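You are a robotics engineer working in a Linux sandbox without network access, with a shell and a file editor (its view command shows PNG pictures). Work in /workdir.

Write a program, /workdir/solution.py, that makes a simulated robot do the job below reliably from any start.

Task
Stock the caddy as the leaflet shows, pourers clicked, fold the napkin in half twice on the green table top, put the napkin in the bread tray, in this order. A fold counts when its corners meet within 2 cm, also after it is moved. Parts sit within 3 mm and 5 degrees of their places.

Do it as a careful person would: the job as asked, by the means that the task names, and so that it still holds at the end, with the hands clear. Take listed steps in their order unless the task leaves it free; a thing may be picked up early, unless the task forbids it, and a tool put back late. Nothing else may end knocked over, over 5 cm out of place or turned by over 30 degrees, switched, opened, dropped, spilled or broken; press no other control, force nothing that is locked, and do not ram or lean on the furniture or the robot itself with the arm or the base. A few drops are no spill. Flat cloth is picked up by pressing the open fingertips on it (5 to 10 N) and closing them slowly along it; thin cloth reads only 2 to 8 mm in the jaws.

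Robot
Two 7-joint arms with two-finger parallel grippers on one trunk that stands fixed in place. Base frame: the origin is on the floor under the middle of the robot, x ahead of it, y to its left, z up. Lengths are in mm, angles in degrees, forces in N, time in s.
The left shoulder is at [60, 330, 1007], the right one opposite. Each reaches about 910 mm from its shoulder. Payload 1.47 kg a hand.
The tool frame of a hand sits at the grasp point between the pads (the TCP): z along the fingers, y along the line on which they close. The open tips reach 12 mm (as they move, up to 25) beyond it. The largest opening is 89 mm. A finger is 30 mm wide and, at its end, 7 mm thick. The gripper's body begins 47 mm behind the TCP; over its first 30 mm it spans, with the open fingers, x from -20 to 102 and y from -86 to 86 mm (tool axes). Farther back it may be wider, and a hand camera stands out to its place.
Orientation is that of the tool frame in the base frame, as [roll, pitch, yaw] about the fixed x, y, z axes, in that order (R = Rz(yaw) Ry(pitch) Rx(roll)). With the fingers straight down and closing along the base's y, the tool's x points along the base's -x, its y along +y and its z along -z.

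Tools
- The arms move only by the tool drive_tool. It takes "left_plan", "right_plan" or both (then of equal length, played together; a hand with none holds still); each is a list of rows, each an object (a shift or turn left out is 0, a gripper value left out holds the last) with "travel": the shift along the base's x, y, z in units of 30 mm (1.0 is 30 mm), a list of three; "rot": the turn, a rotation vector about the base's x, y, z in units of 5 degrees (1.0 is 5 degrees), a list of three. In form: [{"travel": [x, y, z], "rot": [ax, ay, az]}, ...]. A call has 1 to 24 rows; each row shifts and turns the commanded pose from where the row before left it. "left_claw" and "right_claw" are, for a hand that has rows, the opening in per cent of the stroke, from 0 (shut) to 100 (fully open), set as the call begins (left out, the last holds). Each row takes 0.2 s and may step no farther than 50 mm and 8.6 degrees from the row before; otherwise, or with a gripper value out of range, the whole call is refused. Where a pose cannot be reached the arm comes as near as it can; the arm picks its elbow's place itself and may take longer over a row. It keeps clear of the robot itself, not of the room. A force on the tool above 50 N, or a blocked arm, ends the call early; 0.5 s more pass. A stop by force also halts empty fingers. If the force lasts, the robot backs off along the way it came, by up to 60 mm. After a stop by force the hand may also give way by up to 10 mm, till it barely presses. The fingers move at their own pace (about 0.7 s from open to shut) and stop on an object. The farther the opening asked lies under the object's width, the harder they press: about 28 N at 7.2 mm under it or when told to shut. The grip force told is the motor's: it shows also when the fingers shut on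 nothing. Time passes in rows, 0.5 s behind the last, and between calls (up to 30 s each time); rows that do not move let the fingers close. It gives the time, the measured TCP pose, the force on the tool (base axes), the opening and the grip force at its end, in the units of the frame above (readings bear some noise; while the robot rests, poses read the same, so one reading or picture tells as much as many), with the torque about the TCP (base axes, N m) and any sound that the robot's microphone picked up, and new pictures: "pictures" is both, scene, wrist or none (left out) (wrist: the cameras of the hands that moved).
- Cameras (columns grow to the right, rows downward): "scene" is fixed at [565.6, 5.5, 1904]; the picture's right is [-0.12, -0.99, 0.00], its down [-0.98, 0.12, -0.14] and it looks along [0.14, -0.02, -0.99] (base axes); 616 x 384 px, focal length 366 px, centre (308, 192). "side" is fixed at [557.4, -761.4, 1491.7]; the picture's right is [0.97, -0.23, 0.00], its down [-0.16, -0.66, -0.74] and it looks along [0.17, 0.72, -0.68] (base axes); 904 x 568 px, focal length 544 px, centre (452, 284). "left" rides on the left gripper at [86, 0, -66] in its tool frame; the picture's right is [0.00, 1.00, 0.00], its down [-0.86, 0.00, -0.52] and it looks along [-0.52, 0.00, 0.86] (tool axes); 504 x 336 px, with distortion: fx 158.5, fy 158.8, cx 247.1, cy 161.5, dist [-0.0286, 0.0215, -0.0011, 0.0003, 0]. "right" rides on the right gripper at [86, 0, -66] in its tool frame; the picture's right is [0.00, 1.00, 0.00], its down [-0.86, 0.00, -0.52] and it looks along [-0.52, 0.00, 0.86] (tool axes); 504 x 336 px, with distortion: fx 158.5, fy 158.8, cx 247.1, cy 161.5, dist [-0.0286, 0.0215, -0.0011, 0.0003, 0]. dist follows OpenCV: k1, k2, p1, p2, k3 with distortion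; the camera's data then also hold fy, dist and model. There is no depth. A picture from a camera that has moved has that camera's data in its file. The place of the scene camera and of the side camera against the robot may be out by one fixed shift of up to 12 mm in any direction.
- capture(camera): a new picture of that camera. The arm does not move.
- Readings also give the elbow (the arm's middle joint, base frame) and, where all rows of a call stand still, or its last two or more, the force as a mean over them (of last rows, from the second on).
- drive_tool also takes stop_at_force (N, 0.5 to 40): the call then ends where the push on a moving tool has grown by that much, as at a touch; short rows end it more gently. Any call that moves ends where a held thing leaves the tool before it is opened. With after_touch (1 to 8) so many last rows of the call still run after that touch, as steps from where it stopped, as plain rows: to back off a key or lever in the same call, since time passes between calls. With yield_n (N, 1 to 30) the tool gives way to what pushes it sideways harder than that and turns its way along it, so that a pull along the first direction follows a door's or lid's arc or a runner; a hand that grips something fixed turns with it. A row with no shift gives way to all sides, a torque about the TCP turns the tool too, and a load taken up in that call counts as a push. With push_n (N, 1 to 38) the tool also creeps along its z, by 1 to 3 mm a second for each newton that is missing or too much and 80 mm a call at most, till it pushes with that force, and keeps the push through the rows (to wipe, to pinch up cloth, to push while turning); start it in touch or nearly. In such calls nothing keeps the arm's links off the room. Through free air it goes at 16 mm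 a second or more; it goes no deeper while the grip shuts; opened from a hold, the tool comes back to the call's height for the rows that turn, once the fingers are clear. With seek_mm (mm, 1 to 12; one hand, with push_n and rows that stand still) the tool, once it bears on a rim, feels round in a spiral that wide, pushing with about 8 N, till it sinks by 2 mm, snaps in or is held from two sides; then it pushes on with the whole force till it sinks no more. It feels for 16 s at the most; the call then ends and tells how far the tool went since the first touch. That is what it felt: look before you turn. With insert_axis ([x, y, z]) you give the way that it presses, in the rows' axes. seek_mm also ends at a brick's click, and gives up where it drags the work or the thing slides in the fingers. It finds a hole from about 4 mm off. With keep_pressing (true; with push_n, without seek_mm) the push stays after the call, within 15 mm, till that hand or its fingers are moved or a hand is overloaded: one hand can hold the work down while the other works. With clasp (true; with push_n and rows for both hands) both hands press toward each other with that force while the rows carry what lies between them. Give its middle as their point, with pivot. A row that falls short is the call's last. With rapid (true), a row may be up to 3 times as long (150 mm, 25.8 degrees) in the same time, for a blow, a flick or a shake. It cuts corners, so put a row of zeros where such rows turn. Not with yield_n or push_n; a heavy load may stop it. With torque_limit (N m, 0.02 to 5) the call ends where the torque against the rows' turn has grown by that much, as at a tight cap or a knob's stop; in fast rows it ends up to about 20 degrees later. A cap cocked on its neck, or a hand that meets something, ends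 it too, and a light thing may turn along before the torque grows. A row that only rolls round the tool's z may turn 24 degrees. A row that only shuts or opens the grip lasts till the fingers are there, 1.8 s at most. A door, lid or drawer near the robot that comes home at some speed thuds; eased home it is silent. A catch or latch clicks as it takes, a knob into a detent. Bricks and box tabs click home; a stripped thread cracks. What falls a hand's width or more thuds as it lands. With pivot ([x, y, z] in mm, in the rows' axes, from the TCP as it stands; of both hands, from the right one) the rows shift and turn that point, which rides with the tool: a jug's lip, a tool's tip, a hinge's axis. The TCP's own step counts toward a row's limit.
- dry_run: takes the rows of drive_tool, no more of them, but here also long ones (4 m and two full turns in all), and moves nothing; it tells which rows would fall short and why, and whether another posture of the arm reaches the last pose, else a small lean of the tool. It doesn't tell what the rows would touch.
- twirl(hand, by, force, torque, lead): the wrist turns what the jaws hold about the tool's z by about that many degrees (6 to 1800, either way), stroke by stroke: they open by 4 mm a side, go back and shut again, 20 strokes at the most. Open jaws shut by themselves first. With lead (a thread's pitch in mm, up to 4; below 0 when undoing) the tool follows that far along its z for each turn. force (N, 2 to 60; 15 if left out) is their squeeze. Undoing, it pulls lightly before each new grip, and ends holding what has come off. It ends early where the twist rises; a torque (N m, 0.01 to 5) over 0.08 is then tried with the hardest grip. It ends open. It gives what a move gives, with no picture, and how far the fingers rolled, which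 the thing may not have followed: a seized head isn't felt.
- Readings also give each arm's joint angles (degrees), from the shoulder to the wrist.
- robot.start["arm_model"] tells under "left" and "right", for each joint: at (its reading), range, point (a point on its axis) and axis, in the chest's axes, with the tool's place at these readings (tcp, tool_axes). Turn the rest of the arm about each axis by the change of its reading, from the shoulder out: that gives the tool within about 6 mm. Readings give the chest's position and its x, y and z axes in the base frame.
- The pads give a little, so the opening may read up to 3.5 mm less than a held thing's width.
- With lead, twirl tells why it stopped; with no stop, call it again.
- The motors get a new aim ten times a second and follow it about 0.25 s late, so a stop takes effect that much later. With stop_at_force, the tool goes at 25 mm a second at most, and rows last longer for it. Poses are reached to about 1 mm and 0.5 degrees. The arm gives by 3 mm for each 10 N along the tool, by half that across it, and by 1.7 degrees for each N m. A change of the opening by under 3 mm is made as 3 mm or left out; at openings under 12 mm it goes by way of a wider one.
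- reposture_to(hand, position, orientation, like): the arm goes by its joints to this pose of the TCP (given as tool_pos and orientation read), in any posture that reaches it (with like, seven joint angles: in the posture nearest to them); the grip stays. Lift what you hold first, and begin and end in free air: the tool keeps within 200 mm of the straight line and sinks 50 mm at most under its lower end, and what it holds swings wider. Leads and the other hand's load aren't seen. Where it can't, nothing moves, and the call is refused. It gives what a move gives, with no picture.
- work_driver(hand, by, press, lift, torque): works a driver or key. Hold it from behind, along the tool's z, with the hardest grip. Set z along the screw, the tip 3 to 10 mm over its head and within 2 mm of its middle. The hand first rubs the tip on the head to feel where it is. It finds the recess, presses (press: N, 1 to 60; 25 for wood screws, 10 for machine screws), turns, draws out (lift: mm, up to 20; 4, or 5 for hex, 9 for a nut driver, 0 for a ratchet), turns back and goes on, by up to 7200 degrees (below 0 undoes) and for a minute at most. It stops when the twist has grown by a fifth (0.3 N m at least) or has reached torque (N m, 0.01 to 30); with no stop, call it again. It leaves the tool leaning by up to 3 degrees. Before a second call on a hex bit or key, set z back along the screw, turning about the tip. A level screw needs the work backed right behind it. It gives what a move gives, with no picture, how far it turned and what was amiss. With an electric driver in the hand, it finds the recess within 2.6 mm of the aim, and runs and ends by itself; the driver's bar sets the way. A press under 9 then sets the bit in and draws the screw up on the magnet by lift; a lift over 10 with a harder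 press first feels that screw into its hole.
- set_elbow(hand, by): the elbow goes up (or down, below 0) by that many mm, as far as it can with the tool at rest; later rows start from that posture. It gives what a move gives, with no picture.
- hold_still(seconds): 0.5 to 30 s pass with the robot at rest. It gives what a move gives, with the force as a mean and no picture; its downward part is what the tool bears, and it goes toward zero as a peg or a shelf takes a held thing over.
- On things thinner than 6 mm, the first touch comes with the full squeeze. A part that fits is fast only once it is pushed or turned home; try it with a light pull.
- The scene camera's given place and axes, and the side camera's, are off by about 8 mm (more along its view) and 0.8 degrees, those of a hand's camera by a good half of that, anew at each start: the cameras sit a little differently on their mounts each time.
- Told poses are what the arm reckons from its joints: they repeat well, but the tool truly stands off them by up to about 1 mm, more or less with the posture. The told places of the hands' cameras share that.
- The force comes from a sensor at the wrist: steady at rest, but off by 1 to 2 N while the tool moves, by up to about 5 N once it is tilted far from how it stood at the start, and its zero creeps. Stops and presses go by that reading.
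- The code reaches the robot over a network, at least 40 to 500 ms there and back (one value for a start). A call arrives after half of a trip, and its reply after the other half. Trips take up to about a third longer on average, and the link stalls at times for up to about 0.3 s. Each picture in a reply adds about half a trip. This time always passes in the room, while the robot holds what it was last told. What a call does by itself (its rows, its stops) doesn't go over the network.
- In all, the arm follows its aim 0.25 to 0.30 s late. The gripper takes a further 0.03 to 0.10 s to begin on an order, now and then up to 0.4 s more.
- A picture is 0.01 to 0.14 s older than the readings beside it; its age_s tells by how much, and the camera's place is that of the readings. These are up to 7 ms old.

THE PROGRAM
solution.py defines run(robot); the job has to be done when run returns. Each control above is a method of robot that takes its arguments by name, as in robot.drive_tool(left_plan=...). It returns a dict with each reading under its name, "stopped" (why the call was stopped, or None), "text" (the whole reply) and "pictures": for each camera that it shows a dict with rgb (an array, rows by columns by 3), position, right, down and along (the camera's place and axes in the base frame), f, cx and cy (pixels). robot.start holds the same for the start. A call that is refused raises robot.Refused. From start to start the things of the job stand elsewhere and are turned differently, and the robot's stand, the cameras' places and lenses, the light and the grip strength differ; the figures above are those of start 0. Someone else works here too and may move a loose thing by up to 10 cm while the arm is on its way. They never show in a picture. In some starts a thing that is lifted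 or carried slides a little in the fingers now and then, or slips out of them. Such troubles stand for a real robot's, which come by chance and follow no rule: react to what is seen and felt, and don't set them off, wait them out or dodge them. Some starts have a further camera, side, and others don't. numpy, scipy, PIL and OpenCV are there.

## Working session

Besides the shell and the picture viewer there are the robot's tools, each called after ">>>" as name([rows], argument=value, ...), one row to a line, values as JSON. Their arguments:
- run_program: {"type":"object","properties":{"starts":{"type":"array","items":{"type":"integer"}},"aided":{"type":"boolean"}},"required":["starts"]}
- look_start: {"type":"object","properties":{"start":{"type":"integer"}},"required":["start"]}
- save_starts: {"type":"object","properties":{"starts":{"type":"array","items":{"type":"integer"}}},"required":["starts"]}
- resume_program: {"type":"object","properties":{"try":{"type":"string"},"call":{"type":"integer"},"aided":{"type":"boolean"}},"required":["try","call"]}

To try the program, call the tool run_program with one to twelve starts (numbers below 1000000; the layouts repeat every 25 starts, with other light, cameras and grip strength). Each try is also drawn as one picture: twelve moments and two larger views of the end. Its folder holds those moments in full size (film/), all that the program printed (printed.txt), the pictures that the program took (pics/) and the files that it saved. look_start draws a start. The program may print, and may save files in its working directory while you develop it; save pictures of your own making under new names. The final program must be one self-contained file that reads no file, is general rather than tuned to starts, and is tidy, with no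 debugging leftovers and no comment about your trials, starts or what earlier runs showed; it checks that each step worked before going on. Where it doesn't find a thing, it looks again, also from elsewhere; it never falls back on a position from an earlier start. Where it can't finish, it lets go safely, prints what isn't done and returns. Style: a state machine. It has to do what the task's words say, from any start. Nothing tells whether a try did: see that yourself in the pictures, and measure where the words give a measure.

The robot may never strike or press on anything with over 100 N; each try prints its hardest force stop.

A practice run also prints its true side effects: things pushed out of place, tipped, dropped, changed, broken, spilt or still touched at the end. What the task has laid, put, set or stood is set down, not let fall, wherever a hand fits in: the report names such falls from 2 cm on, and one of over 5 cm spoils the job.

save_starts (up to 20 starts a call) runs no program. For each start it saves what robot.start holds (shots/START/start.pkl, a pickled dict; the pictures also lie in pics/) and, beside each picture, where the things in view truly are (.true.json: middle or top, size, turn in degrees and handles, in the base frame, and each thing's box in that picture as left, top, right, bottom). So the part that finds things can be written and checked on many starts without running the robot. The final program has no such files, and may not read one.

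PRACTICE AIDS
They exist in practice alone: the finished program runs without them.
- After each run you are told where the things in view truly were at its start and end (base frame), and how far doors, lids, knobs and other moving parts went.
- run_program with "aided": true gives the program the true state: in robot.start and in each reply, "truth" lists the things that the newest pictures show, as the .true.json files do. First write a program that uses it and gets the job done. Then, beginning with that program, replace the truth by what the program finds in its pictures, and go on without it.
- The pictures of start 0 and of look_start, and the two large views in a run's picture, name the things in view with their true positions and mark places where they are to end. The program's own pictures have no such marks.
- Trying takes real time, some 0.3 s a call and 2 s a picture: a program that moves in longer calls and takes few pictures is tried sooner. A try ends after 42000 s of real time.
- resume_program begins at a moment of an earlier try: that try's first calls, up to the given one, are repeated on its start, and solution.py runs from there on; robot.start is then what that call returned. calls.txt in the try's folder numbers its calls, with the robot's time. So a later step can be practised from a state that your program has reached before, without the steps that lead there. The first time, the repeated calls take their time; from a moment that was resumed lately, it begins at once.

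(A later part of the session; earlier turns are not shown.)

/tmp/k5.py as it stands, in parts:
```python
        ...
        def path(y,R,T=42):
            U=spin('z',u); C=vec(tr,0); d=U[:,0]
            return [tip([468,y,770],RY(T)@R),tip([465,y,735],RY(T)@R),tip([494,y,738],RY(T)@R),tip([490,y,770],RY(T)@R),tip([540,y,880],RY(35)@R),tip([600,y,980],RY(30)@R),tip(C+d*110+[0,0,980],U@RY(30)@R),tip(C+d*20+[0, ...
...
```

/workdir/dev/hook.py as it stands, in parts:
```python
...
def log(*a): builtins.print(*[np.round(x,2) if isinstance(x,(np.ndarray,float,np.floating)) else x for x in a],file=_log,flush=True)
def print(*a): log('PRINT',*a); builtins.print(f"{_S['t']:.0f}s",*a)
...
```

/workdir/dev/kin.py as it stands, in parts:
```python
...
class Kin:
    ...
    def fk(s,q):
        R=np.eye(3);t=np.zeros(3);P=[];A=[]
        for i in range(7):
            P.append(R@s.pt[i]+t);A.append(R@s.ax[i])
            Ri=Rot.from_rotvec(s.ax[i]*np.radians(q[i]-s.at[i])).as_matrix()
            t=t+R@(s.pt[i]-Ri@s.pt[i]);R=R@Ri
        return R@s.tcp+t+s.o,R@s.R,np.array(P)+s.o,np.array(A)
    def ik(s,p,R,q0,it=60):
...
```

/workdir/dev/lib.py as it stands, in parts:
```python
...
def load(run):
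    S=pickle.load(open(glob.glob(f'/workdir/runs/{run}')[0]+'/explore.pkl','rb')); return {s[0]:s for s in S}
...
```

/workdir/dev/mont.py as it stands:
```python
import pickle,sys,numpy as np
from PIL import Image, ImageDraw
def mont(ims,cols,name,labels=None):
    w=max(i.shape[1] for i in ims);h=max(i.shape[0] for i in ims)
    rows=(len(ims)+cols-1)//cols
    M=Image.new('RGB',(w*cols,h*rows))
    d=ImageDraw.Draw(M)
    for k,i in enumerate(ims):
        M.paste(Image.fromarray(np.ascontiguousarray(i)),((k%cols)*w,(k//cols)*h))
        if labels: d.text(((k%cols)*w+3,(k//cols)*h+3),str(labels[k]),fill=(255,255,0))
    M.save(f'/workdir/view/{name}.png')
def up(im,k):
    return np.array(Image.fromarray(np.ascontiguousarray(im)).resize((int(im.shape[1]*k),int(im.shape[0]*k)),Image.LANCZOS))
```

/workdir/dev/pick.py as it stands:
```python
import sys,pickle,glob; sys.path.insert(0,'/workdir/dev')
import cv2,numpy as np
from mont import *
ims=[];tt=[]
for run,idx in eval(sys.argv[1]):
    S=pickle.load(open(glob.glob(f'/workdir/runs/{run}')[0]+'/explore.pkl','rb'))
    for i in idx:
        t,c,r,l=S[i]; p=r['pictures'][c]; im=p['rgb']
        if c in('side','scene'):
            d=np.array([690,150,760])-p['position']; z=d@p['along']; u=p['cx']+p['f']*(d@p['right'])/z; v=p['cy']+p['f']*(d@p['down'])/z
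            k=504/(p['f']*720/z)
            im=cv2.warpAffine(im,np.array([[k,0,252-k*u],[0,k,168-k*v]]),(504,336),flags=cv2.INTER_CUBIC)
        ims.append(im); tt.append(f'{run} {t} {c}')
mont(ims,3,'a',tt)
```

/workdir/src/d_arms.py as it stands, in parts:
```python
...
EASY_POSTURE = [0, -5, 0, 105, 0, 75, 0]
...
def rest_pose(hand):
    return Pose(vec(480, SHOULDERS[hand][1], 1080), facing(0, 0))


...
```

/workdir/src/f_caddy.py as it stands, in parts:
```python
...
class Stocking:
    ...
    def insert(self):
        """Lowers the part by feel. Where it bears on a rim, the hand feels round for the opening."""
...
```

```bash
cd /workdir; sed -n 396,500p runs/017_start52/log.txt | cut -c1-260
```

```text
Stocking.choose salt shaker
  #264 397.5 r 4  [627.9, -225.2, 1080.2] F [-0.2, -0.2, -0.5] gap 88.4  
  #265 402.4 r 0  [480.4, -329.6, 1080.0] F [-0.1, 0.3, -0.1] gap 88.4  
  #266 405.4 r 7  [563.2, -159.5, 957.9] F [-0.4, 0.0, -0.1] gap 48.4  
  #267 shot 69 right
    caddy [ 810.39 -224.75  761.02] 0.43 145 145
Stocking.take salt shaker Plan(room=np.float64(6.176948020900129), worth=np.float64(8.276948020900129), tilt=40, pick_heading=np.float64(7.442789086646151), place_heading=np.float64(-8.570737956573353), way_out=[array([ 0.,  0., 24.]), array([ 0.,  0., 79.]), 
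  #269 409.6 r 6  [600.4, -159.8, 842.6] F [-0.5, -0.4, -0.2] gap 48.4  
  #270 shot 70 right
    fit salt shaker [ 604.36 -157.77  739.02] moved [0.74 1.42 0.  ] yaw 0.0 share 1.0 err [-0.64  0.23 -0.48] tilt 0 yaw -31.0
  #271 411.9 r 4  [601.4, -157.9, 790.6] F [-0.6, -0.1, -0.2] gap 48.4  
  #272 413.1 r 2 {'stop_at_force': 5} [600.1, -158.5, 784.8] F [-0.6, -0.1, -0.1] gap 48.4  
  #273 414.6 r 1  [600.4, -158.4, 785.2] F [-0.7, 0.1, 0.2] gap 35.6  
  #274 415.6 r 1  [600.4, -158.4, 785.2] F [-0.7, 0.0, 0.0] gap 35.6  
  #275 shot 71 right
Stocking.lift salt shaker
  #276 417.6 r 3  [600.4, -158.3, 810.1] F [-0.3, -0.5, -0.2] gap 36.1  
  #277 418.6 r 1  [600.4, -158.4, 810.2] F [-0.1, 0.1, 0.7] gap 35.2  
  #278 shot 72 right
    INHAND lift salt shaker true-belief [ -0.4   -0.13 -23.53] tilt 3 lean 0.1
Stocking.carry salt shaker
  #279 422.4 r 11  [773.4, -164.3, 871.0] F [-0.5, 0.0, -0.8] gap 35.2  
Stocking.aim salt shaker
  #280 423.6 r 2  [772.1, -165.1, 872.8] F [-0.3, -0.1, -1.2] gap 35.2  
  #281 shot 73 right
    caddy [ 809.96 -225.72  761.02] 0.38 75 77
  #282 427.6 r 12 {'stop_at_force': 5} [773.1, -164.2, 818.0] F [1.3, 1.6, -0.2] gap 35.2  
  #283 428.7 r 1  [773.0, -164.2, 818.0] F [2.3, 3.1, 0.3] gap 35.2  
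  #284 429.8 r 1  [772.6, -163.5, 818.2] F [1.0, 3.7, 1.5] gap 35.2  
    INHAND aim salt shaker true-belief [ -1.06  -0.29 -23.12] tilt 3 lean 0.08
Stocking.insert salt shaker
  #285 431.2 r 10 {'stop_at_force': 6} [772.8, -163.7, 818.2] F [0.1, 0.7, 0.4] gap 35.2 stopped in row 3 (right hand): the force on the tool changed by as much as was asked; the commanded pose now l 
  #286 433.0 r 12 {'stop_at_force': 13} [773.8, -163.5, 818.1] F [0.7, -0.4, 0.4] gap 35.2 stopped in row 5 (right hand): the force on the tool changed by as much as was asked; the commanded pose now l 
  #287 450.4 r 1 {'push_n': 10, 'seek_mm': 5} [774.3, -169.3, 817.5] F [-0.8, 7.6, 6.4] gap 35.2  
  #288 451.6 r 1  [773.7, -170.7, 817.5] F [0.1, 7.0, 1.5] gap 35.2  
  #289 452.6 r 1  [773.6, -170.9, 817.5] F [-0.1, 6.9, 1.4] gap 35.2  
  #290 shot 74 right
  #291 454.3 r 1  [771.9, -172.4, 818.4] F [-0.4, 2.5, -1.8] gap 35.2  
Stocking.aim salt shaker
  #292 455.7 r 3  [774.8, -168.6, 873.6] F [-0.1, -0.1, -1.1] gap 35.2  
  #293 shot 75 right
    caddy [ 808.58 -226.79  761.02] 1.98 39 76
    caddy [ 868.14 -293.65  761.02] 61.62 37 97
    caddy [ 868.95 -292.45  761.02] -123.38 37 97
  #294 459.6 r 12 {'stop_at_force': 5} [773.5, -165.4, 831.7] F [-0.5, 0.1, 0.0] gap 35.2 stopped in row 12 (right hand): the force on the tool changed by as much as was asked; the commanded pose now  
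    INHAND aim salt shaker true-belief [ -0.77  -0.69 -21.93] tilt 3 lean 0.54
Stocking.aim salt shaker
  #295 460.9 r 2  [771.6, -164.8, 872.5] F [-0.9, 0.1, -1.1] gap 35.2  
  #296 shot 76 right
    SLIDE [  0.   0. -24.]
    caddy [ 808.35 -225.93  761.02] 2.17 43 81
    caddy [ 873.28 -294.8   761.02] 59.12 30 92
    caddy [ 874.17 -295.28  761.02] -122.9 35 93
  #297 463.9 r 7 {'stop_at_force': 5} [772.7, -166.0, 840.2] F [-0.6, -0.2, -0.8] gap 35.2  
  #298 465.1 r 1  [772.8, -166.7, 841.9] F [-0.9, -0.3, -1.2] gap 35.2  
  #299 466.2 r 1  [772.3, -164.5, 840.2] F [-0.4, 0.1, -1.2] gap 35.2  
    INHAND aim salt shaker true-belief [-0.63 -0.6   1.17] tilt 3 lean 0.1
Stocking.insert salt shaker
  #300 468.1 r 10 {'stop_at_force': 6} [772.8, -164.8, 831.4] F [-0.1, -0.1, 0.0] gap 35.2 stopped in row 6 (right hand): the force on the tool changed by as much as was asked; the commanded pose now l 
  #301 469.9 r 9 {'stop_at_force': 13} [772.7, -164.4, 831.4] F [-0.8, 0.3, 0.8] gap 35.2 stopped in row 5 (right hand): the force on the tool changed by as much as was asked; the commanded pose now l 
  #302 483.6 r 1 {'push_n': 10, 'seek_mm': 5} [769.1, -176.4, 816.8] F [-0.5, 0.5, -0.4] gap 35.2 stopped in row 1 (right hand): it sank and bears again, or is held from two sides; the commanded pose is now t 
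  #303 484.6 r 1  [769.1, -176.4, 816.8] F [-0.7, 0.1, -0.1] gap 35.2  
  #304 485.8 r 1  [769.1, -176.4, 816.8] F [-0.7, -0.1, -0.1] gap 42.5  
Stocking.withdraw salt shaker
  #305 488.2 r 7  [769.0, -176.7, 950.8] F [-0.4, 0.0, -0.2] gap 42.5  
Stocking.check salt shaker
  #306 489.9 r 3  [737.0, -165.6, 938.0] F [-0.7, -0.1, -0.4] gap 88.9  
  #307 shot 77 right
  #308 492.1 r 4  [627.0, -167.4, 937.9] F [-0.5, -0.1, -0.2] gap 88.9  
  #309 shot 78 right
    caddy [ 807.09 -227.72  761.02] 3.21 75 120
    caddy [ 838.6  -264.42  761.02] 88.75 66 144
    caddy [ 840.83 -263.57  761.02] -89.8 47 136
    fit salt shaker [ 776.12 -166.39  747.02] moved [-0.44 -0.45  0.  ] yaw 0.38 share 0.44 err [ 4.12 10.61 -0.48] tilt 0 yaw -46.0
    fit salt shaker [ 775.47 -165.29  759.02] moved [-1.09  0.65 -0.  ] yaw 0.38 share 0.41 err [ 3.47 11.71 11.52] tilt 0 yaw -46.0
PRINT The salt shaker is not in its place.
Stocking.find_parts salt shaker
  #310 494.3 r 2  [626.9, -166.7, 983.3] F [-0.5, -0.2, 0.2] gap 88.9  
  #311 496.7 r 7  [650.2, -420.2, 983.2] F [-0.3, 0.0, -0.1] gap 88.9  
  #312 shot 79 right
  #313 499.0 r 5  [499.9, -379.8, 983.0] F [-0.3, 0.1, 0.0] gap 88.9  
  #314 shot 80 right
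  #315 501.9 r 7  [500.5, -130.5, 983.4] F [-0.3, -0.1, -0.1] gap 88.9  
  #316 shot 81 right
  #317 504.4 r 5  [650.4, -89.4, 983.4] F [-0.4, 0.0, -0.1] gap 88.9  
  #318 shot 82 right
  #319 506.1 r 2  [650.2, -89.1, 1048.7] F [-0.4, 0.2, -0.2] gap 88.9  
  #320 508.1 r 5  [640.7, -250.7, 1048.8] F [-0.4, -0.1, 0.0] gap 88.9  
  #321 shot 83 right
    caddy [ 807.67 -234.64  761.02] 2.76 138 164
    survey ('salt shaker', [772.0, -176.0], 0.7) ('pepper shaker', [614.0, -233.0], 2.4)
Stocking.choose salt shaker
  #322 512.0 r 5  [731.4, -176.5, 959.3] F [-0.5, -0.1, 0.0] gap 48.0  
  #323 shot 84 right
    caddy [ 807.2  -234.93  761.02] 3.19 102 103
Stocking.take salt shaker Plan(room=np.float64(1.3543376922607422), worth=np.float64(0.8877649282545621), tilt=48, pick_heading=np.float64(-37.81557426776634), place_heading=np.float64(-14.805820909699722), way_out=[array([ 0.,  0., 24.]), array([ 0.,  0., 79.
  #325 517.4 r 10  [769.4, -173.6, 840.6] F [-0.6, -0.3, 0.1] gap 48.0  
  #326 shot 85 right
    fit salt shaker [ 771.13 -176.98  739.02] moved [-0.61 -0.66  0.  ] yaw -0.0 share 0.84 err [-0.87  0.02 -8.48] tilt 0 yaw -46.0
  #327 519.7 r 4  [768.0, -174.6, 789.9] F [-0.5, -0.4, 0.2] gap 48.0  
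  #328 521.2 r 2 {'stop_at_force': 5} [767.8, -174.7, 788.8] F [-0.6, -0.4, 0.5] gap 48.0 stopped in row 2 (right hand): the force on the tool changed by as much as was asked; the commanded pose now l 
  #329 522.3 r 1  [767.8, -174.7, 788.8] F [-0.5, -0.5, 0.2] gap 48.0  
  #330 523.4 r 1  [767.9, -174.7, 788.8] F [-0.5, -0.3, 0.1] gap 48.0  
Stocking.find_parts salt shaker
  #331 525.3 r 5  [767.1, -175.0, 983.6] F [-0.5, -0.4, -0.2] gap 48.0  
```

```bash
cd /workdir; L=runs/017_start59/log.txt; n=$(grep -n "not in its place" $L | head -1 | cut -d: -f1); sed -n "$((n-62)),$((n+40))p" $L | cut -c1-230
```

```text
Stocking.check vinegar bottle
  #136 235.2 r 4  [797.7, -284.6, 937.2] F [-0.4, -0.2, 0.4] gap 88.4  
  #137 shot 39 right
  #138 237.8 r 4  [688.4, -286.4, 936.0] F [-0.5, -0.1, 0.1] gap 88.4  
  #139 shot 40 right
    caddy [ 809.59 -226.21  759.7 ] 0.26 163 166
    fit vinegar bottle [ 837.71 -286.25  745.7 ] moved [-0.15 -0.17 -0.  ] yaw 0.26 share 0.93 err [ 0.71 -0.25 -2.3 ] tilt 0 yaw 34.0
    fit vinegar bottle [ 837.33 -286.91  757.7 ] moved [-0.54 -0.83 -0.  ] yaw 0.26 share 0.35 err [ 0.33 -0.91  9.7 ] tilt 0 yaw 34.0
Stocking.choose pourer
  #140 241.2 r 7  [497.8, -123.7, 957.5] F [-0.3, -0.1, 0.0] gap 36.3  
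  #141 shot 41 right
    caddy [ 811.84 -226.42  759.7 ] 0.42 171 171
Stocking.take pourer Plan(room=np.float64(7.492773437061681), worth=np.float64(9.459440103728346), tilt=40, pick_heading=np.float64(23.408529456120576), place_heading=np.float64(-17.579525260201088), way_out=[array([ 0.,  0., 20.]
  #143 247.1 r 9  [533.3, -124.0, 815.5] F [-0.6, 0.1, 0.3] gap 36.3  
  #144 shot 42 right
    fit pourer [ 537.55 -122.21  737.7 ] moved [0.53 1.27 0.  ] yaw 0.0 share 1.0 err [-0.45 -0.21 -2.3 ] tilt 0 yaw 19.0
  #145 249.7 r 4  [533.8, -124.6, 773.6] F [-0.3, 0.0, 0.4] gap 36.3  
  #146 251.2 r 2 {'stop_at_force': 5} [533.6, -123.5, 768.7] F [-0.2, 0.3, 0.7] gap 36.3  
  #147 252.7 r 1  [533.4, -123.3, 769.2] F [-0.8, 1.1, 1.7] gap 23.9  
  #148 253.9 r 1  [533.4, -123.3, 769.2] F [-0.5, 1.1, 1.9] gap 23.9  
  #149 shot 43 right
Stocking.lift pourer
  #150 256.3 r 3  [533.6, -123.2, 791.8] F [-0.1, 0.0, -0.2] gap 23.9  
  #151 257.6 r 1  [533.6, -123.2, 791.9] F [-0.1, 0.1, -0.1] gap 23.9  
  #152 shot 44 right
    INHAND lift pourer true-belief [ 0.47 -0.4   2.6 ] tilt 0 lean 0.08
Stocking.carry pourer
  #153 263.7 r 21  [731.9, -151.1, 942.0] F [-0.3, -0.2, 0.2] gap 23.9   right hand out of reach, approached as far as the arm can: row 16 (row 16: joint 1 at its end (1 is at the shoulder); short by 11.0 mm and 1.0 degrees
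Stocking.aim pourer
  #154 264.9 r 4  [731.9, -151.0, 942.5] F [-0.4, -0.2, 0.3] gap 23.9   right hand out of reach, approached as far as the arm can: row 1 (row 1: joint 1 at its end (1 is at the shoulder); short by 35.0 mm and 5.0 degrees)
  #155 shot 45 right
    caddy [ 809.99 -226.33  759.7 ] 0.23 169 169
  #156 267.0 r 24 {'stop_at_force': 5} [732.9, -151.4, 942.3] F [-0.6, 0.0, 0.2] gap 23.9   right hand out of reach, approached as far as the arm can: row 1 (row 1: joint 1 at its end (1 is at the shoulder); short by 4.0 mm and 0.
  #157 268.2 r 3  [733.8, -151.9, 941.2] F [-0.6, -0.1, 0.1] gap 23.9   right hand out of reach, approached as far as the arm can: row 1 (row 1: joint 1 at its end (1 is at the shoulder); short by 38.0 mm and 5.0 degrees)
  #158 269.4 r 3  [734.7, -152.5, 941.0] F [-0.3, 0.0, -0.1] gap 23.9   right hand out of reach, approached as far as the arm can: row 1 (row 1: joint 1 at its end (1 is at the shoulder); short by 37.0 mm and 5.0 degrees)
    INHAND aim pourer true-belief [ 0.91 -0.68  2.02] tilt 0 lean 0.25
Stocking.insert pourer
  #159 274.9 r 22 {'stop_at_force': 6} [734.1, -152.6, 852.4] F [-0.3, 0.2, 0.4] gap 23.9  
  #160 276.1 r 1  [734.2, -152.4, 852.8] F [-0.3, 0.1, 0.5] gap 23.9  
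  #161 277.6 r 1  [734.2, -152.4, 852.8] F [-0.3, 0.1, 0.6] gap 30.9  
Stocking.click pourer
  #162 279.5 r 10  [743.4, -153.2, 886.3] F [-0.4, 0.3, -0.4] gap 30.9   right hand out of reach, approached as far as the arm can: row 4 (row 4: joint 1 at its end (1 is at the shoulder); short by 5.0 mm and 1.0 degrees)
  #163 281.0 r 1  [743.4, -153.6, 887.1] F [-0.5, 0.0, 0.1] gap 12.8  
  #164 286.8 r 24 {'stop_at_force': 4} [758.7, -175.9, 878.8] F [-0.2, 0.1, 0.5] gap 12.8  
  #165 289.4 r 7 {'stop_at_force': 4} [763.2, -180.8, 876.2] F [-0.5, 0.1, 0.2] gap 12.8  
  #166 291.1 r 3 {'push_n': 18} [760.2, -181.3, 858.6] F [-0.2, 0.1, 0.5] gap 12.8  
  #167 292.8 r 3 {'push_n': 28} [758.5, -182.3, 841.7] F [-0.8, 0.0, 0.4] gap 12.8  
  #168 294.4 r 3 {'push_n': 38} [756.1, -182.3, 822.8] F [-0.5, -0.1, 0.2] gap 12.8  
  #169 296.0 r 3  [755.6, -182.6, 817.4] F [-0.4, -0.2, 0.4] gap 12.8  
  #170 297.3 r 1  [755.1, -182.8, 823.2] F [-0.4, -0.3, 0.1] gap 12.8  
  #171 298.8 r 1  [755.1, -182.8, 823.3] F [-0.5, -0.1, 0.1] gap 30.9  
Stocking.withdraw pourer
  #172 301.0 r 8  [754.5, -183.4, 929.9] F [-0.4, -0.1, 0.2] gap 30.9   right hand out of reach, approached as far as the arm can: row 6 (row 6: joint 1 at its end (1 is at the shoulder); short by 16.0 mm and 0.0 degrees)
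Stocking.check pourer
  #173 302.2 r 1  [754.0, -183.4, 936.1] F [-0.4, 0.0, 0.3] gap 30.9   right hand out of reach, approached as far as the arm can: row 1 (row 1: joint 1 at its end (1 is at the shoulder); short by 29.0 mm and 0.0 degrees)
  #174 303.9 r 3  [754.0, -183.5, 936.1] F [-0.5, 0.0, 0.2] gap 88.4   right hand out of reach, approached as far as the arm can: row 1 (row 1: joint 1 at its end (1 is at the shoulder); short by 28.0 mm and 7.0 degrees)
  #175 shot 46 right
  #176 306.4 r 3  [687.8, -166.2, 964.9] F [-0.3, -0.2, 0.4] gap 88.4  
  #177 shot 47 right
    caddy [ 809.74 -225.92  759.7 ] 0.32 169 169
    fit pourer [ 839.26 -165.56  835.7 ] moved [ 1.69  0.22 -0.  ] yaw 0.32 share 0.35 err [191.26 -28.56  95.7 ] tilt 0 yaw -19.0
    fit pourer [ 835.62 -165.61  847.7 ] moved [-1.95  0.18 -0.  ] yaw 0.32 share 0.29 err [187.62 -28.61 107.7 ] tilt 0 yaw -19.0
PRINT The pourer is not in its place.
Stocking.find_parts pourer
  #178 310.6 r 7  [650.7, -419.9, 981.0] F [-0.3, -0.1, 0.5] gap 88.4  
  #179 shot 48 right
  #180 313.5 r 5  [500.1, -379.8, 981.9] F [-0.5, 0.3, 0.6] gap 88.4  
  #181 shot 49 right
  #182 317.4 r 7  [500.8, -131.2, 982.4] F [-0.4, 0.2, 0.1] gap 88.4  
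  #183 shot 50 right
  #184 320.2 r 5  [633.6, -94.1, 980.8] F [-0.1, 0.1, 0.4] gap 88.4   right hand out of reach, approached as far as the arm can: row 4 (row 4: joint 1 at its end (1 is at the shoulder); short by 17.0 mm and 0.0 degrees)
  #185 shot 51 right
  #186 322.4 r 2  [633.2, -94.8, 984.5] F [-0.3, -0.2, 0.4] gap 88.4   right hand out of reach, approached as far as the arm can: row 1 (row 1: joint 1 at its end (1 is at the shoulder); short by 31.0 mm and 0.0 degrees)
  #187 324.7 r 5  [640.1, -250.0, 1049.3] F [-0.2, 0.2, 0.2] gap 88.4  
  #188 shot 52 right
    caddy [ 809.66 -226.28  759.7 ] 0.29 163 176
    survey ('toothpick pot', [630.0, -249.0], 1.5) ('salt shaker', [611.0, -142.0], 1.7) ('pepper shaker', [696.0, -356.0], 1.5) ('toothpick cover', [628.0, -333.0], 1.6) ('pourer', [647.0, -139.0], 2.4) ('pourer', [570.0, -290.0]
Stocking.choose pourer
  #189 328.6 r 1  [639.6, -249.8, 1079.6] F [-0.3, 0.2, 0.1] gap 88.4  
  #190 333.3 r 0  [480.0, -330.3, 1079.9] F [-0.1, -0.1, 0.5] gap 88.4  
  #191 335.9 r 7  [607.4, -138.1, 956.9] F [-0.7, -0.1, 0.5] gap 35.9  
  #192 shot 53 right
    caddy [ 810.26 -226.13  759.7 ] 0.3 179 180
Stocking.take pourer Plan(room=np.float64(7.492773437061681), worth=np.float64(9.459440103728346), tilt=40, pick_heading=np.float64(4.4415100582182445), place_heading=np.float64(-17.700940926303574), way_out=[array([ 0.,  0., 20.]
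  #194 341.4 r 9  [566.2, -291.7, 816.4] F [-0.6, 0.3, 0.7] gap 35.9  
  #195 shot 54 right
    fit pourer [ 570.7  -288.13  737.7 ] moved [ 0.48  2.24 -0.  ] yaw -0.0 share 1.0 err [-0.3  -0.13 -2.3 ] tilt 0 yaw -17.0
  #196 344.1 r 4  [566.7, -287.7, 772.9] F [-0.1, 0.1, 0.3] gap 35.9  
  #197 345.4 r 1 {'stop_at_force': 5} [566.6, -288.5, 768.9] F [-0.3, 0.2, 0.3] gap 35.9  
  #198 347.2 r 1  [566.4, -288.4, 768.7] F [-0.4, 0.4, 0.3] gap 23.5  
  #199 348.6 r 1  [566.4, -288.4, 768.7] F [-0.4, 0.2, 0.5] gap 23.5  
  #200 shot 55 right
Stocking.lift pourer
  #201 350.9 r 3  [567.1, -288.7, 792.3] F [-0.2, -0.1, -0.1] gap 23.5  
  #202 352.2 r 1  [567.2, -288.7, 792.1] F [-0.3, -0.2, 0.1] gap 23.5  
  #203 shot 56 right
    INHAND lift pourer true-belief [0.51 0.37 1.9 ] tilt 0 lean 0.08
Stocking.carry pourer
  #204 358.0 r 19  [832.9, -164.4, 941.3] F [-0.3, -0.1, 0.1] gap 23.5  
Stocking.aim pourer
  #205 359.4 r 2  [834.6, -165.4, 942.3] F [-0.2, -0.2, 0.3] gap 23.5  
  #206 shot 57 right
    caddy [ 809.44 -226.67  759.7 ] 0.04 111 111
```

```bash
cd /workdir; cat dev/ikm.py dev/kin.py dev/lib.py; python3 - <<'E'
import pickle,numpy as np
S=pickle.load(open('runs/017_start59/explore.pkl','rb'))
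for t,c,r,l in S[:60]:
    if c=='right': print(t,np.round(l['right_tool_pos']),np.round(l['right_joint angles']).astype(int).tolist())
s=pickle.load(open('shots/0/start.pkl','rb'))
for h in ('left','right'):
    print(h,[j['range'] for j in s['arm_model'][h]['joints']] if 'joints' in s['arm_model'][h] else s['arm_model'][h])
E
```

```text
import sys; sys.path.insert(0,'/workdir/dev')
from lib import *
from kin import Kin
st=pickle.load(open('/workdir/shots/9/start.pkl','rb'))
K={h:Kin(st,h) for h in('left','right')}
def track(h,q,poses,W=200,lam=5,home=None,gain=0,sp=12,wj=np.ones(7)):
    k=K[h]; q=np.array(q,float); p,R,_,_=k.fk(q); out=[]; cur=Pose(p,R)
    for to in poses:
        for P in along([cur,to],sp)[1:]:
            for it in range(8):
                p1,R1,Pt,A=k.fk(q)
                e=np.r_[P.p-p1,W*np.radians(turn_between(R1,P.R))]
                if np.linalg.norm(e)<.2 and it: break
                J=np.vstack([np.cross(A,p1-Pt).T,W*A.T])*wj
                Ji=J.T@np.linalg.inv(J@J.T+lam**2*np.eye(6))
                dq=np.degrees(Ji@e)*wj
                if gain and it==0: dq+=(np.eye(7)-Ji@J)@(gain*(np.array(home)-q))
                q=np.clip(q+dq/max(1,abs(dq).max()/15),k.rng[:,0],k.rng[:,1])
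        cur=to; out.append((q.copy(),np.linalg.norm(e)))
    return out
RY=lambda a:spin('y',-a); RX=lambda a:spin('x',a)
def tip(p,R): return Pose(vec(p)-R[:,2]*25,R)
import numpy as np
from scipy.spatial.transform import Rotation as Rot
class Kin:
    def __init__(s,start,h):
        m=start['arm_model'][h]; s.at=np.array(m['at']); s.rng=np.array(m['range']); s.pt=np.array(m['point']); s.ax=np.array(m['axis'])
        s.ax/=np.linalg.norm(s.ax,axis=1)[:,None]
        s.tcp=np.array(m['tcp']); s.R=np.array(m['tool_axes']).T; s.o=np.array(start['chest position'])
    def fk(s,q):
        R=np.eye(3);t=np.zeros(3);P=[];A=[]
        for i in range(7):
            P.append(R@s.pt[i]+t);A.append(R@s.ax[i])
            Ri=Rot.from_rotvec(s.ax[i]*np.radians(q[i]-s.at[i])).as_matrix()
            t=t+R@(s.pt[i]-Ri@s.pt[i]);R=R@Ri
        return R@s.tcp+t+s.o,R@s.R,np.array(P)+s.o,np.array(A)
    def ik(s,p,R,q0,it=60):
        q=np.array(q0,float)
        for _ in range(it):
            p1,R1,P,A=s.fk(q)
            e=np.r_[p-p1,200*Rot.from_matrix(R@R1.T).as_rotvec()]
            if np.linalg.norm(e)<.05: break
            J=np.vstack([np.cross(A,p1-P).T,200*A.T]); J[:,2]=0
            dq=np.degrees(J.T@np.linalg.solve(J@J.T+100*np.eye(6),e))
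            q=np.clip(q+dq/max(1,abs(dq).max()/15),s.rng[:,0],s.rng[:,1])
        return q,np.linalg.norm(e)
import glob,pickle,json,sys,time
src=''.join(open(f).read() for f in sorted(glob.glob('/workdir/src/[a-z]_*.py')))
exec(compile(src,'src','exec'))
np.set_printoptions(precision=2,suppress=True,linewidth=160)
def true_parts(truth):
    out=[]
    for t in truth:
        if t['name'] in SHAPES and 'centre' in t:
            out.append(Part(t['name'],standing(vec(t['centre'][:2],t['foot_top_z'][0]),wrap(t['yaw']+90,180))))
    return out
def layout(s):
    seen={}
    for f in glob.glob(f'/workdir/shots/{s%25}/pics/*.true.json'):
        T=json.load(open(f)); T=T if isinstance(T,list) else T.get('things',T)
        for t in T:
            if 'centre' in t: seen[(t['name'],tuple(t['centre']))]=t
    return list(seen.values())
sys.path.insert(0,'/workdir/dev')
from mont import mont,up
def load(run):
    S=pickle.load(open(glob.glob(f'/workdir/runs/{run}')[0]+'/explore.pkl','rb')); return {s[0]:s for s in S}
def view_of(s,mount=np.zeros(6)):
    tag,h,r,l=s[:4]
    return View(r['pictures'][h],mount,Pose(l[h+'_tool_pos'],spin('xyz',l[h+'_orientation'])),l[h+'_finger_gap'])
RUNS=['010_start0','010_start1','010_start2','010_start5','010_start8','010_start14','009_start9','009_start3']
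def shots(run): return pickle.load(open(glob.glob(f'/workdir/runs/{run}')[0]+'/explore.pkl','rb'))
0 Stocking.calibrate_right [ 640. -250. 1049.] [3, 0, 6, 115, -8, 34, 15]
1 Stocking.calibrate_right [ 760. -228.  926.] [5, 30, 4, 95, -15, 25, 20]
2 Stocking.calibrate_right [ 744. -204.  926.] [-24, 38, 38, 90, -1, 36, -46]
3 Stocking.calibrate_right [ 722. -227.  918.] [23, 28, -8, 120, 28, -24, -13]
4 Stocking.calibrate_right [ 744. -263.  926.] [58, 63, -75, 81, 41, 56, 41]
8 Stocking.find_parts [ 650. -420.  982.] [54, 15, -66, 118, 37, 30, -36]
9 Stocking.find_parts [ 501. -380.  982.] [122, 35, -132, 146, 55, 37, -47]
10 Stocking.find_parts [ 500. -130.  981.] [129, 51, -108, 136, 56, 43, -10]
11 Stocking.find_parts [650. -90. 983.] [90, 48, -82, 104, 53, 43, -7]
12 Stocking.find_parts [ 640. -250. 1049.] [92, 36, -97, 112, 49, 46, -23]
13 Stocking.choose [ 655. -276.  957.] [79, 35, -80, 117, 58, 34, -32]
14 Stocking.take [ 692. -275.  897.] [62, 39, -62, 111, 69, 30, -46]
15 Stocking.take [ 691. -274.  825.] [55, 45, -52, 110, 82, 24, -56]
16 Stocking.lift [ 691. -275.  848.] [57, 42, -55, 111, 77, 26, -52]
17 Stocking.aim [ 835. -227.  912.] [41, 62, -58, 67, 60, 44, -18]
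18 Stocking.check [ 798. -226.  954.] [48, 53, -62, 78, 57, 46, -19]
19 Stocking.check [ 688. -226.  954.] [74, 40, -73, 108, 57, 36, -26]
20 Stocking.choose [ 535. -422.  957.] [104, 26, -117, 140, 58, 33, -55]
21 Stocking.take [ 573. -422.  833.] [47, 22, -53, 133, 88, 15, -79]
22 Stocking.take [ 571. -419.  785.] [43, 31, -48, 130, 106, 18, -92]
23 Stocking.lift [ 571. -419.  808.] [45, 26, -49, 131, 98, 15, -86]
24 Stocking.aim [ 835. -226.  978.] [36, 54, -51, 63, 46, 48, -12]
25 Stocking.check [ 798. -226.  995.] [44, 46, -54, 75, 43, 46, -13]
26 Stocking.check [ 688. -226.  995.] [71, 28, -68, 108, 37, 33, -13]
27 Stocking.choose [ 637. -165.  957.] [86, 28, -72, 118, 35, 27, -5]
28 Stocking.take [ 675. -165.  875.] [56, 31, -41, 113, 55, 18, -40]
29 Stocking.take [ 675. -165.  788.] [45, 40, -26, 109, 74, 10, -58]
30 Stocking.lift [ 676. -166.  811.] [48, 37, -30, 110, 68, 12, -52]
31 Stocking.aim [ 794. -152.  874.] [53, 63, -58, 74, 44, 39, 17]
32 Stocking.check [ 799. -166.  937.] [48, 52, -52, 75, 45, 41, -8]
33 Stocking.check [ 688. -166.  937.] [71, 36, -62, 107, 44, 29, -11]
34 Stocking.choose [ 728. -371.  957.] [42, 32, -54, 101, 49, 35, -36]
35 Stocking.take [ 765. -370.  874.] [34, 45, -45, 94, 59, 28, -38]
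36 Stocking.take [ 765. -370.  788.] [29, 53, -36, 92, 69, 21, -46]
37 Stocking.lift [ 765. -370.  811.] [30, 50, -38, 93, 66, 22, -43]
38 Stocking.aim [ 792. -301.  874.] [28, 46, -36, 85, 60, 35, -55]
39 Stocking.check [ 798. -285.  937.] [38, 46, -48, 82, 47, 38, -22]
40 Stocking.check [ 688. -286.  936.] [58, 28, -57, 113, 44, 26, -25]
41 Stocking.choose [ 498. -124.  958.] [136, 36, -107, 140, 40, 28, 2]
42 Stocking.take [ 533. -124.  816.] [165, -26, -131, 144, 40, -31, -43]
43 Stocking.take [ 533. -123.  769.] [165, -40, -132, 142, 36, -41, -47]
44 Stocking.lift [ 534. -123.  792.] [164, -34, -130, 143, 40, -37, -47]
45 Stocking.aim [ 732. -151.  942.] [176, -73, -92, 56, 72, -75, -122]
46 Stocking.check [ 754. -184.  936.] [176, -75, -92, 51, 68, -74, -119]
47 Stocking.check [ 688. -166.  965.] [170, -71, -85, 60, 80, -84, -129]
48 Stocking.find_parts [ 651. -420.  981.] [129, -69, -78, 83, 91, -78, -144]
49 Stocking.find_parts [ 500. -380.  982.] [103, -62, -66, 127, 100, -74, -120]
50 Stocking.find_parts [ 501. -131.  982.] [150, -45, -84, 114, 102, -74, -92]
51 Stocking.find_parts [634. -94. 981.] [175, -65, -90, 68, 86, -85, -116]
52 Stocking.find_parts [ 640. -250. 1049.] [151, -56, -86, 74, 99, -81, -130]
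53 Stocking.choose [ 607. -138.  957.] [10, 6, 11, 123, -29, 25, 44]
54 Stocking.take [ 566. -292.  816.] [2, 17, 3, 150, 1, -26, -2]
55 Stocking.take [ 566. -288.  769.] [2, 27, 3, 147, 2, -34, -2]
56 Stocking.lift [ 567. -289.  792.] [2, 22, 3, 148, 2, -30, -2]
57 Stocking.aim [ 835. -165.  942.] [5, 49, 18, 64, -52, 43, 62]
58 Stocking.check [ 797. -167.  964.] [-6, 42, 30, 74, -39, 43, 35]
59 Stocking.check [ 688. -166.  965.] [-16, 20, 35, 106, -38, 32, 43]
left {'at': [40.16, -12.15, -13.07, 112.53, -2.79, 79.32, -152.1], 'range': [[-175.0, 175.0], [-116.0, 118.0], [-175.0, 175.0], [-3.0, 181.0], [-175.0, 175.0], [-95.0, 178.0], [-175.0, 175.0]], 'point': [[60.0, 330.0, 0.0], [60.0, 330.0, 0.0], [12.9, 369.8, 286.4], [58.7, 346.6, 297.2], [370.7, 185.8, 309.8], [370.7, 185.8, 309.8], [437.9, 150.3, 212.8]], 'axis': [[0.0, 0.0, -1.0], [0.6449, 0.7643, 0.0], [0.1609, -0.1358, -0.9776], [0.4591, 0.8871, -0.0476], [-0.8686, 0.4595, 0.1852], [0.4677, 0.8839, 0.0002], [-0.0002, -0.0001, 1.0]], 'slides': [False, False, False, False, False, False, False], 'tcp': [437.9, 150.3, 63.0], 'tool_axes': [[-1.0, -0.0003, -0.0002], [-0.0003, 1.0, 0.0001], [0.0002, 0.0001, -1.0]]}
right {'at': [78.07, -35.89, -43.92, 119.58, -24.01, 88.12, -139.08], 'range': [[-175.0, 175.0], [-116.0, 118.0], [-175.0, 175.0], [-3.0, 181.0], [-175.0, 175.0], [-95.0, 178.0], [-175.0, 175.0]], 'point': [[60.0, -330.0, 0.0], [60.0, -330.0, 0.0], [24.5, -498.1, 237.4], [66.5, -475.6, 259.5], [347.5, -273.6, 319.1], [347.5, -273.6, 319.1], [404.9, -223.8, 222.1]], 'axis': [[0.0, 0.0, 1.0], [-0.9784, 0.2067, 0.0], [-0.1212, -0.5736, 0.8101], [-0.5885, 0.6987, 0.4067], [0.755, 0.655, -0.0327], [-0.6553, 0.7554, 0.0], [0.0, 0.0, -1.0]], 'slides': [False, False, False, False, False, False, False], 'tcp': [404.9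, -223.8, 72.3], 'tool_axes': [[-1.0, -0.0005, 0.0], [-0.0005, 1.0, 0.0], [0.0, 0.0, -1.0]]}
```

>>> save_starts(starts=[55])

```text
shots/55: start.pkl, pics/000_scene.true.json, pics/000_right.true.json, pics/000_left.true.json, pics/000_side.true.json
```

```bash
cd /workdir; python3 - <<'E'
import pickle,numpy as np,glob
for f in sorted(glob.glob('shots/*/start.pkl'),key=lambda f:int(f.split('/')[1])):
    s=pickle.load(open(f,'rb'))
    print(f.split('/')[1],*[(np.round(s[h+'_tool_pos']).astype(int).tolist(),np.round(s[h+'_joint angles']).astype(int).tolist()) for h in('left','right')],np.round(s['chest position']))
E
grep -h "REFUSED" runs/*/log.txt | sort | uniq -c
```

```text
0 ([438, 150, 1070], [40, -12, -13, 112, -3, 79, -152]) ([405, -224, 1079], [78, -36, -44, 120, -24, 88, -139]) [  -0.    0. 1007.]
1 ([432, 164, 993], [39, -13, -14, 126, -3, 67, -153]) ([394, -242, 1085], [76, -40, -42, 121, -25, 91, -139]) [  -0.    0. 1007.]
2 ([437, 151, 1006], [40, -11, -13, 122, -3, 69, -152]) ([512, -212, 996], [-72, 27, 99, 113, -28, 74, -144]) [  -0.    0. 1007.]
3 ([447, 118, 1043], [41, -8, -12, 112, -2, 75, -150]) ([326, -630, 1015], [-19, -17, -26, 124, -8, 71, 138]) [   0.   -0. 1007.]
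4 ([435, 157, 1044], [40, -13, -14, 118, -3, 75, -152]) ([422, -188, 1085], [82, -28, -47, 114, -20, 86, -140]) [  -0.    0. 1007.]
5 ([447, 121, 1059], [41, -8, -12, 110, -2, 78, -150]) ([322, -633, 1011], [-21, -16, -26, 125, -8, 70, 137]) [   0.   -0. 1007.]
6 ([446, 121, 990], [40, -7, -12, 120, -2, 66, -150]) ([385, -257, 1090], [75, -43, -41, 122, -26, 93, -139]) [   0.   -0. 1007.]
7 ([442, 137, 1014], [40, -10, -12, 119, -2, 70, -151]) ([393, -245, 1090], [76, -40, -42, 120, -26, 92, -139]) [   0.   -0. 1007.]
8 ([560, 206, 982], [126, -36, -94, 103, -37, 78, -140]) ([568, -290, 998], [114, -39, -89, 102, -39, 81, -148]) [  -0.   -0. 1007.]
9 ([451, 104, 1032], [28, -5, 2, 112, 0, 73, -150]) ([443, -278, 998], [80, -39, -58, 127, -33, 78, -144]) [  -0.   -0. 1007.]
10 ([447, 118, 1036], [41, -8, -12, 114, -2, 74, -150]) ([324, -632, 1055], [-11, -18, -32, 118, -10, 78, 140]) [   0.   -0. 1007.]
11 ([449, 109, 1005], [27, -5, 2, 117, 0, 69, -151]) ([328, -628, 1071], [-56, -16, 7, 116, 2, 80, 130]) [  -0.   -0. 1007.]
12 ([378, 100, 1065], [44, -17, -7, 118, -2, 79, -142]) ([327, -629, 1088], [-56, -15, 7, 113, 2, 82, 130]) [   0.    0. 1007.]
13 ([442, 136, 992], [40, -9, -12, 122, -2, 66, -151]) ([318, -636, 1056], [-12, -18, -32, 118, -10, 78, 139]) [  -0.    0. 1007.]
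14 ([446, 122, 996], [40, -7, -12, 120, -2, 67, -150]) ([482, -256, 1012], [99, -43, -68, 117, -39, 84, -138]) [  -0.   -0. 1007.]
15 ([435, 158, 1027], [40, -13, -14, 120, -3, 72, -153]) ([321, -633, 1028], [-57, -15, 7, 123, 2, 72, 129]) [  -0.    0. 1007.]
16 ([451, 103, 1048], [28, -5, 2, 109, 0, 76, -150]) ([328, -627, 1015], [-29, -16, -17, 124, -5, 71, 136]) [   0.    0. 1007.]
17 ([451, 103, 1039], [28, -5, 2, 111, 0, 74, -150]) ([328, -627, 980], [-28, -14, -18, 129, -5, 65, 136]) [  -0.    0. 1007.]
18 ([494, 203, 989], [100, -22, -75, 117, -22, 70, -146]) ([323, -632, 1038], [-57, -15, 7, 121, 2, 74, 129]) [  -0.    0. 1007.]
19 ([435, 160, 1029], [40, -13, -14, 120, -3, 73, -153]) ([464, -293, 986], [76, -30, -60, 126, -27, 72, -152]) [   0.   -0. 1007.]
20 ([383, 86, 1067], [42, -15, -4, 116, -1, 79, -142]) ([376, -271, 1090], [73, -46, -40, 123, -27, 94, -139]) [   0.    0. 1007.]
21 ([432, 166, 1058], [40, -15, -14, 117, -4, 78, -153]) ([534, -238, 988], [-69, 26, 91, 110, -27, 72, -149]) [  -0.    0. 1007.]
22 ([422, 190, 1023], [39, -18, -15, 126, -5, 72, -154]) ([402, -231, 1090], [78, -37, -43, 118, -24, 90, -139]) [   0.   -0. 1007.]
23 ([454, 90, 1044], [29, -4, 2, 108, 0, 75, -149]) ([409, -216, 1090], [80, -34, -45, 117, -23, 89, -139]) [  -0.   -0. 1007.]
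24 ([430, 172, 1061], [39, -16, -14, 117, -4, 78, -153]) ([321, -634, 1046], [-10, -19, -34, 119, -10, 77, 140]) [  -0.   -0. 1007.]
55 ([440, 142, 984], [81, -15, -51, 124, -12, 66, -143]) ([522, -300, 1032], [-81, 34, 104, 108, -33, 83, -150]) [  -0.   -0. 1007.]
      1   #2 reposture_to REFUSED it found no way there; nothing moved
```

```bash
cd /workdir; cat > /tmp/a.py <<'E'
import sys; sys.path.insert(0,'/workdir/dev')
from ikm import *
for s in (55,2,21,8,14,3,11):
    st=pickle.load(open(f'/workdir/shots/{s}/start.pkl','rb'))
    k=Kin(st,'right'); q0=np.array(st['right_joint angles']); P=rest_pose('right')
    q1,e=k.ik(P.p,P.R,EASY_POSTURE)
    pts=np.array([k.fk(q0+(q1-q0)*u)[0] for u in np.linspace(0,1,9)])
    print(s,q1.round(),pts.round().astype(int).tolist())
E
python3 /tmp/a.py
```

```text
55 [  0. -11.   0. 111.  -0.  81.   0.] [[522, -300, 1032], [514, -291, 984], [504, -292, 955], [497, -299, 945], [493, -308, 951], [491, -316, 971], [490, -321, 1003], [486, -326, 1040], [480, -330, 1080]]
2 [ -0. -11.   0. 111.  -0.  81.  -0.] [[511, -211, 995], [505, -224, 961], [500, -241, 943], [497, -260, 941], [496, -278, 953], [495, -294, 976], [492, -307, 1007], [488, -319, 1043], [480, -330, 1080]]
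21 [  0. -11.   0. 111.  -0.  81.   0.] [[535, -238, 989], [526, -248, 961], [518, -262, 948], [512, -277, 949], [507, -292, 963], [503, -304, 985], [497, -314, 1015], [490, -322, 1047], [480, -330, 1080]]
8 [  0. -11.   0. 111.   0.  81.   0.] [[568, -290, 999], [553, -316, 1056], [533, -333, 1102], [513, -340, 1133], [497, -340, 1148], [486, -336, 1148], [481, -332, 1135], [480, -329, 1111], [480, -330, 1080]]
14 [  0. -11.   0. 111.   0.  81.   0.] [[482, -256, 1012], [478, -282, 1055], [470, -300, 1089], [463, -311, 1112], [459, -316, 1123], [459, -318, 1124], [463, -320, 1116], [471, -324, 1101], [480, -330, 1080]]
3 [  0. -11.   0. 111.   0.  81.   0.] [[325, -630, 1015], [357, -603, 1025], [385, -572, 1034], [411, -538, 1043], [433, -501, 1051], [452, -461, 1059], [466, -419, 1066], [475, -375, 1073], [480, -330, 1080]]
11 [ -0. -11.   0. 110.  -0.  81.  -0.] [[327, -628, 1072], [359, -600, 1073], [388, -568, 1074], [413, -534, 1075], [435, -497, 1076], [452, -458, 1077], [466, -416, 1078], [475, -374, 1079], [480, -330, 1080]]
```

```bash
cd /workdir; grep -h "INHAND" runs/01[2-7]*/log.txt | python3 -c "
import sys,re
import collections
n=0
for l in sys.stdin:
    n+=1
print(n)"; for r in runs/01[2-7]*; do grep -H "INHAND\|SLIDE" $r/log.txt | python3 -c "
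import sys,re
for l in sys.stdin:
    l=l.strip().replace('runs/','').replace('/log.txt:   ','')
    m=re.search(r'\[(.*?)\]',l); v=list(map(float,m[1].split()))
    if 'SLIDE' in l or abs(v[2])>4 or abs(v[0])>2.5 or abs(v[1])>2.5: print(l)
"; done
```

```text
815
013_start22 INHAND aim table number true-belief [-0.41 -0.67 -5.24] tilt 1 lean 0.2
013_start22 SLIDE [-3.2  0.  -2. ]
013_start22 INHAND aim pourer true-belief [-2.59 -1.38 -1.97] tilt 0 lean 0.3
013_start22 INHAND lift pepper shaker true-belief [-0.77 -0.76  6.05] tilt 0 lean 0.0
013_start22 INHAND aim pepper shaker true-belief [-0.67 -1.57  6.54] tilt 0 lean 0.18
013_start3 SLIDE [-4.  0. -4.]
013_start3 INHAND aim pourer true-belief [1.19 0.55 6.02] tilt 0 lean 0.13
015_start13 INHAND aim table number true-belief [ 1.01  1.19 -4.11] tilt 2 lean 0.13
015_start22 INHAND lift number stand true-belief [-2.86 -0.73 -1.75] tilt 0 lean 0.0
015_start22 INHAND aim vinegar bottle true-belief [-2.17 -0.99 -5.55] tilt 0 lean 0.2
015_start22 INHAND lift salt shaker true-belief [-2.57 -1.6  -1.95] tilt 0 lean 0.0
015_start3 SLIDE [ 0.  0. -5.]
015_start3 SLIDE [-4.  0. -4.]
015_start3 INHAND aim pourer true-belief [1.58 0.86 5.99] tilt 0 lean 0.31
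015_start7 INHAND aim number stand true-belief [162.56 -25.52 -15.61] tilt 0 lean 0.08
016_start33 INHAND aim pourer true-belief [-0.41  0.53  4.29] tilt 0 lean 0.25
016_start35 INHAND aim table number true-belief [ 0.53 -0.89  4.22] tilt 0 lean 0.08
016_start42 INHAND lift number stand true-belief [-1.490e+00 -2.000e-02 -2.351e+01] tilt 0 lean 0.1
016_start48 INHAND aim salt shaker true-belief [-2.75 -0.46 -0.31] tilt 0 lean 0.21
016_start70 INHAND aim pourer true-belief [-3.12  1.6   1.41] tilt 4 lean 0.31
017_start52 INHAND lift salt shaker true-belief [ -0.4   -0.13 -23.53] tilt 3 lean 0.1
017_start52 INHAND aim salt shaker true-belief [ -1.06  -0.29 -23.12] tilt 3 lean 0.08
017_start52 INHAND aim salt shaker true-belief [ -0.77  -0.69 -21.93] tilt 3 lean 0.54
017_start52 SLIDE [  0.   0. -24.]
017_start57 INHAND aim vinegar bottle true-belief [-0.93 -1.44 -6.32] tilt 1 lean 0.39
017_start57 INHAND aim toothpick cover true-belief [-2.55 -0.82  0.58] tilt 0 lean 0.37
017_start58 INHAND aim pourer true-belief [-2.56  1.73  3.81] tilt 4 lean 0.13
```

```bash
cd /workdir; for r in runs/01[2-7]*; do p=$(grep -v "variant\|done$" $r/printed.txt | tr '\n' '|'); [ -n "$p" ] && echo "$r $p"; done | cut -c6-250; python3 dev/pick.py "[('017_start52',[70,71,72,73,74,76])]"; grep -n -A12 "Stocking.lift number stand" runs/016_start42/log.txt | head -30 | cut -c1-160
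```

```text
012_start11 32s The table number is not where it was.|
012_start13 171s The toothpick cover is not where it was.|
012_start16 55s The vinegar bottle is not where it was.|
012_start18 163s The salt shaker is not where it was.|
012_start36 190s The toothpick cover is not where it was.|
012_start61 139s The toothpick pot is not where it was.|146s The toothpick cover is not where it was.|
013_start11 477s Not done: there is no room to take the salt shaker|
013_start12 167s The toothpick cover is not where it was.|202s The vinegar bottle has left the jaws.|244s The vinegar bottle is not in its place.|285s The vinegar bottle is not in its place.|326s The vinegar bottle is not in its place.|367s The 
013_start13 188s The toothpick cover is not where it was.|213s The toothpick cover is not where it was.|236s The toothpick cover is not where it was.|258s The toothpick cover is not where it was.|280s The toothpick cover is not where it was.|304
013_start17 452s The salt shaker is not in its place.|496s The salt shaker is not in its place.|581s The pepper shaker is not in its place.|626s The pepper shaker is not in its place.|667s The pepper shaker is not in its place.|708s The pepper s
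013_start19 376s The pepper shaker is not in its place.|447s The pepper shaker is not in its place.|476s The pepper shaker is not in its place.|546s The pepper shaker is not in its place.|546s Not done: could not find the pepper shaker|
013_start22 398s The pepper shaker is not in its place.|429s The pepper shaker is not in its place.|460s The pepper shaker is not in its place.|
013_start3 417s The pepper shaker is not in its place.|452s The pepper shaker is not in its place.|486s The pepper shaker is not in its place.|521s The pepper shaker is not in its place.|557s The pepper shaker is not in its place.|591s The peppe
013_start61 275s The toothpick cover is not where it was.|
014_start2 219s Not done: the napkin does not lie in the tray|
014_start23 236s Not done: could not take the napkin|
014_start24 216s Not done: the napkin does not lie in the tray|
014_start34 238s Not done: the napkin does not lie in the tray|
014_start40 167s Not done: the napkin has left the jaws|
015_start13 304s Not done: could not click the pourer|
015_start22 585s Not done: the napkin does not lie in the tray|
015_start4 511s Not done: could not take the napkin|
015_start7 64s The number stand has left the jaws.|
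016_start33 200s The toothpick pot is not where it was.|
016_start42 66s The number stand has left the jaws.|
017_start51 252s The pepper shaker is not where it was.|400s The salt shaker has left the jaws.|512s Not done: could not find the salt shaker|
017_start52 492s The salt shaker is not in its place.|649s Not done: could not find the salt shaker|
017_start56 662s Not done: the napkin does not lie in the tray|
017_start59 306s The pourer is not in its place.|446s Not done: could not find room to take the pourer|
55:Stocking.lift number stand
56-  #42 63.2 r 3  [702.8, -224.6, 851.0] F [-0.2, -0.7, -1.1] gap 11.5  
57-  #43 64.1 r 1  [702.4, -224.5, 851.5] F [-0.2, -0.6, -1.1] gap 11.5  
58-  #44 shot 16 right
59-    INHAND lift number stand true-belief [-1.490e+00 -2.000e-02 -2.351e+01] tilt 0 lean 0.1
60-Stocking.carry number stand
61-  #45 66.0 r 10  [725.4, -224.3, 915.1] F [-0.1, -0.8, 0.0] gap 0.0 stopped in row 5 (right hand): the held thing left the tool; the commanded pose is now th
62-Stocking.lost number stand
63-PRINT The number stand has left the jaws.
64-  #46 67.3 r 1  [725.5, -224.6, 914.7] F [-0.1, -0.8, -0.1] gap 24.0  
65-Stocking.find_parts number stand
66-  #47 68.6 r 2  [725.7, -224.2, 985.7] F [0.0, -0.3, 0.3] gap 24.0  
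67-  #48 71.3 r 6  [650.8, -419.7, 984.3] F [0.1, -0.4, 0.5] gap 89.0  
--
93:Stocking.lift number stand
94-  #69 97.4 r 3  [703.8, -226.5, 851.1] F [-0.2, -0.8, -0.7] gap 12.2  
95-  #70 98.3 r 1  [703.9, -226.6, 851.2] F [-0.2, -0.8, -1.1] gap 12.2  
96-  #71 shot 25 right
97-    INHAND lift number stand true-belief [-0.78  0.5  -0.21] tilt 0 lean 0.08
98-Stocking.carry number stand
99-  #72 101.4 r 10  [834.3, -225.2, 914.5] F [-0.5, -1.1, -1.5] gap 12.2  
100-Stocking.aim number stand
101-  #73 102.5 r 2  [834.4, -224.5, 915.7] F [0.2, -0.3, -1.3] gap 12.2  
102-  #74 shot 26 right
103-    caddy [ 810.16 -224.6   762.72] -0.18 167 167
104-  #75 106.1 r 12 {'stop_at_force': 5} [836.5, -224.4, 858.8] F [0.0, -0.7, -1.0] gap 12.2  
105-  #76 107.0 r 1  [834.9, -224.5, 859.3] F [0.1, -0.6, -1.3] gap 12.2  
```

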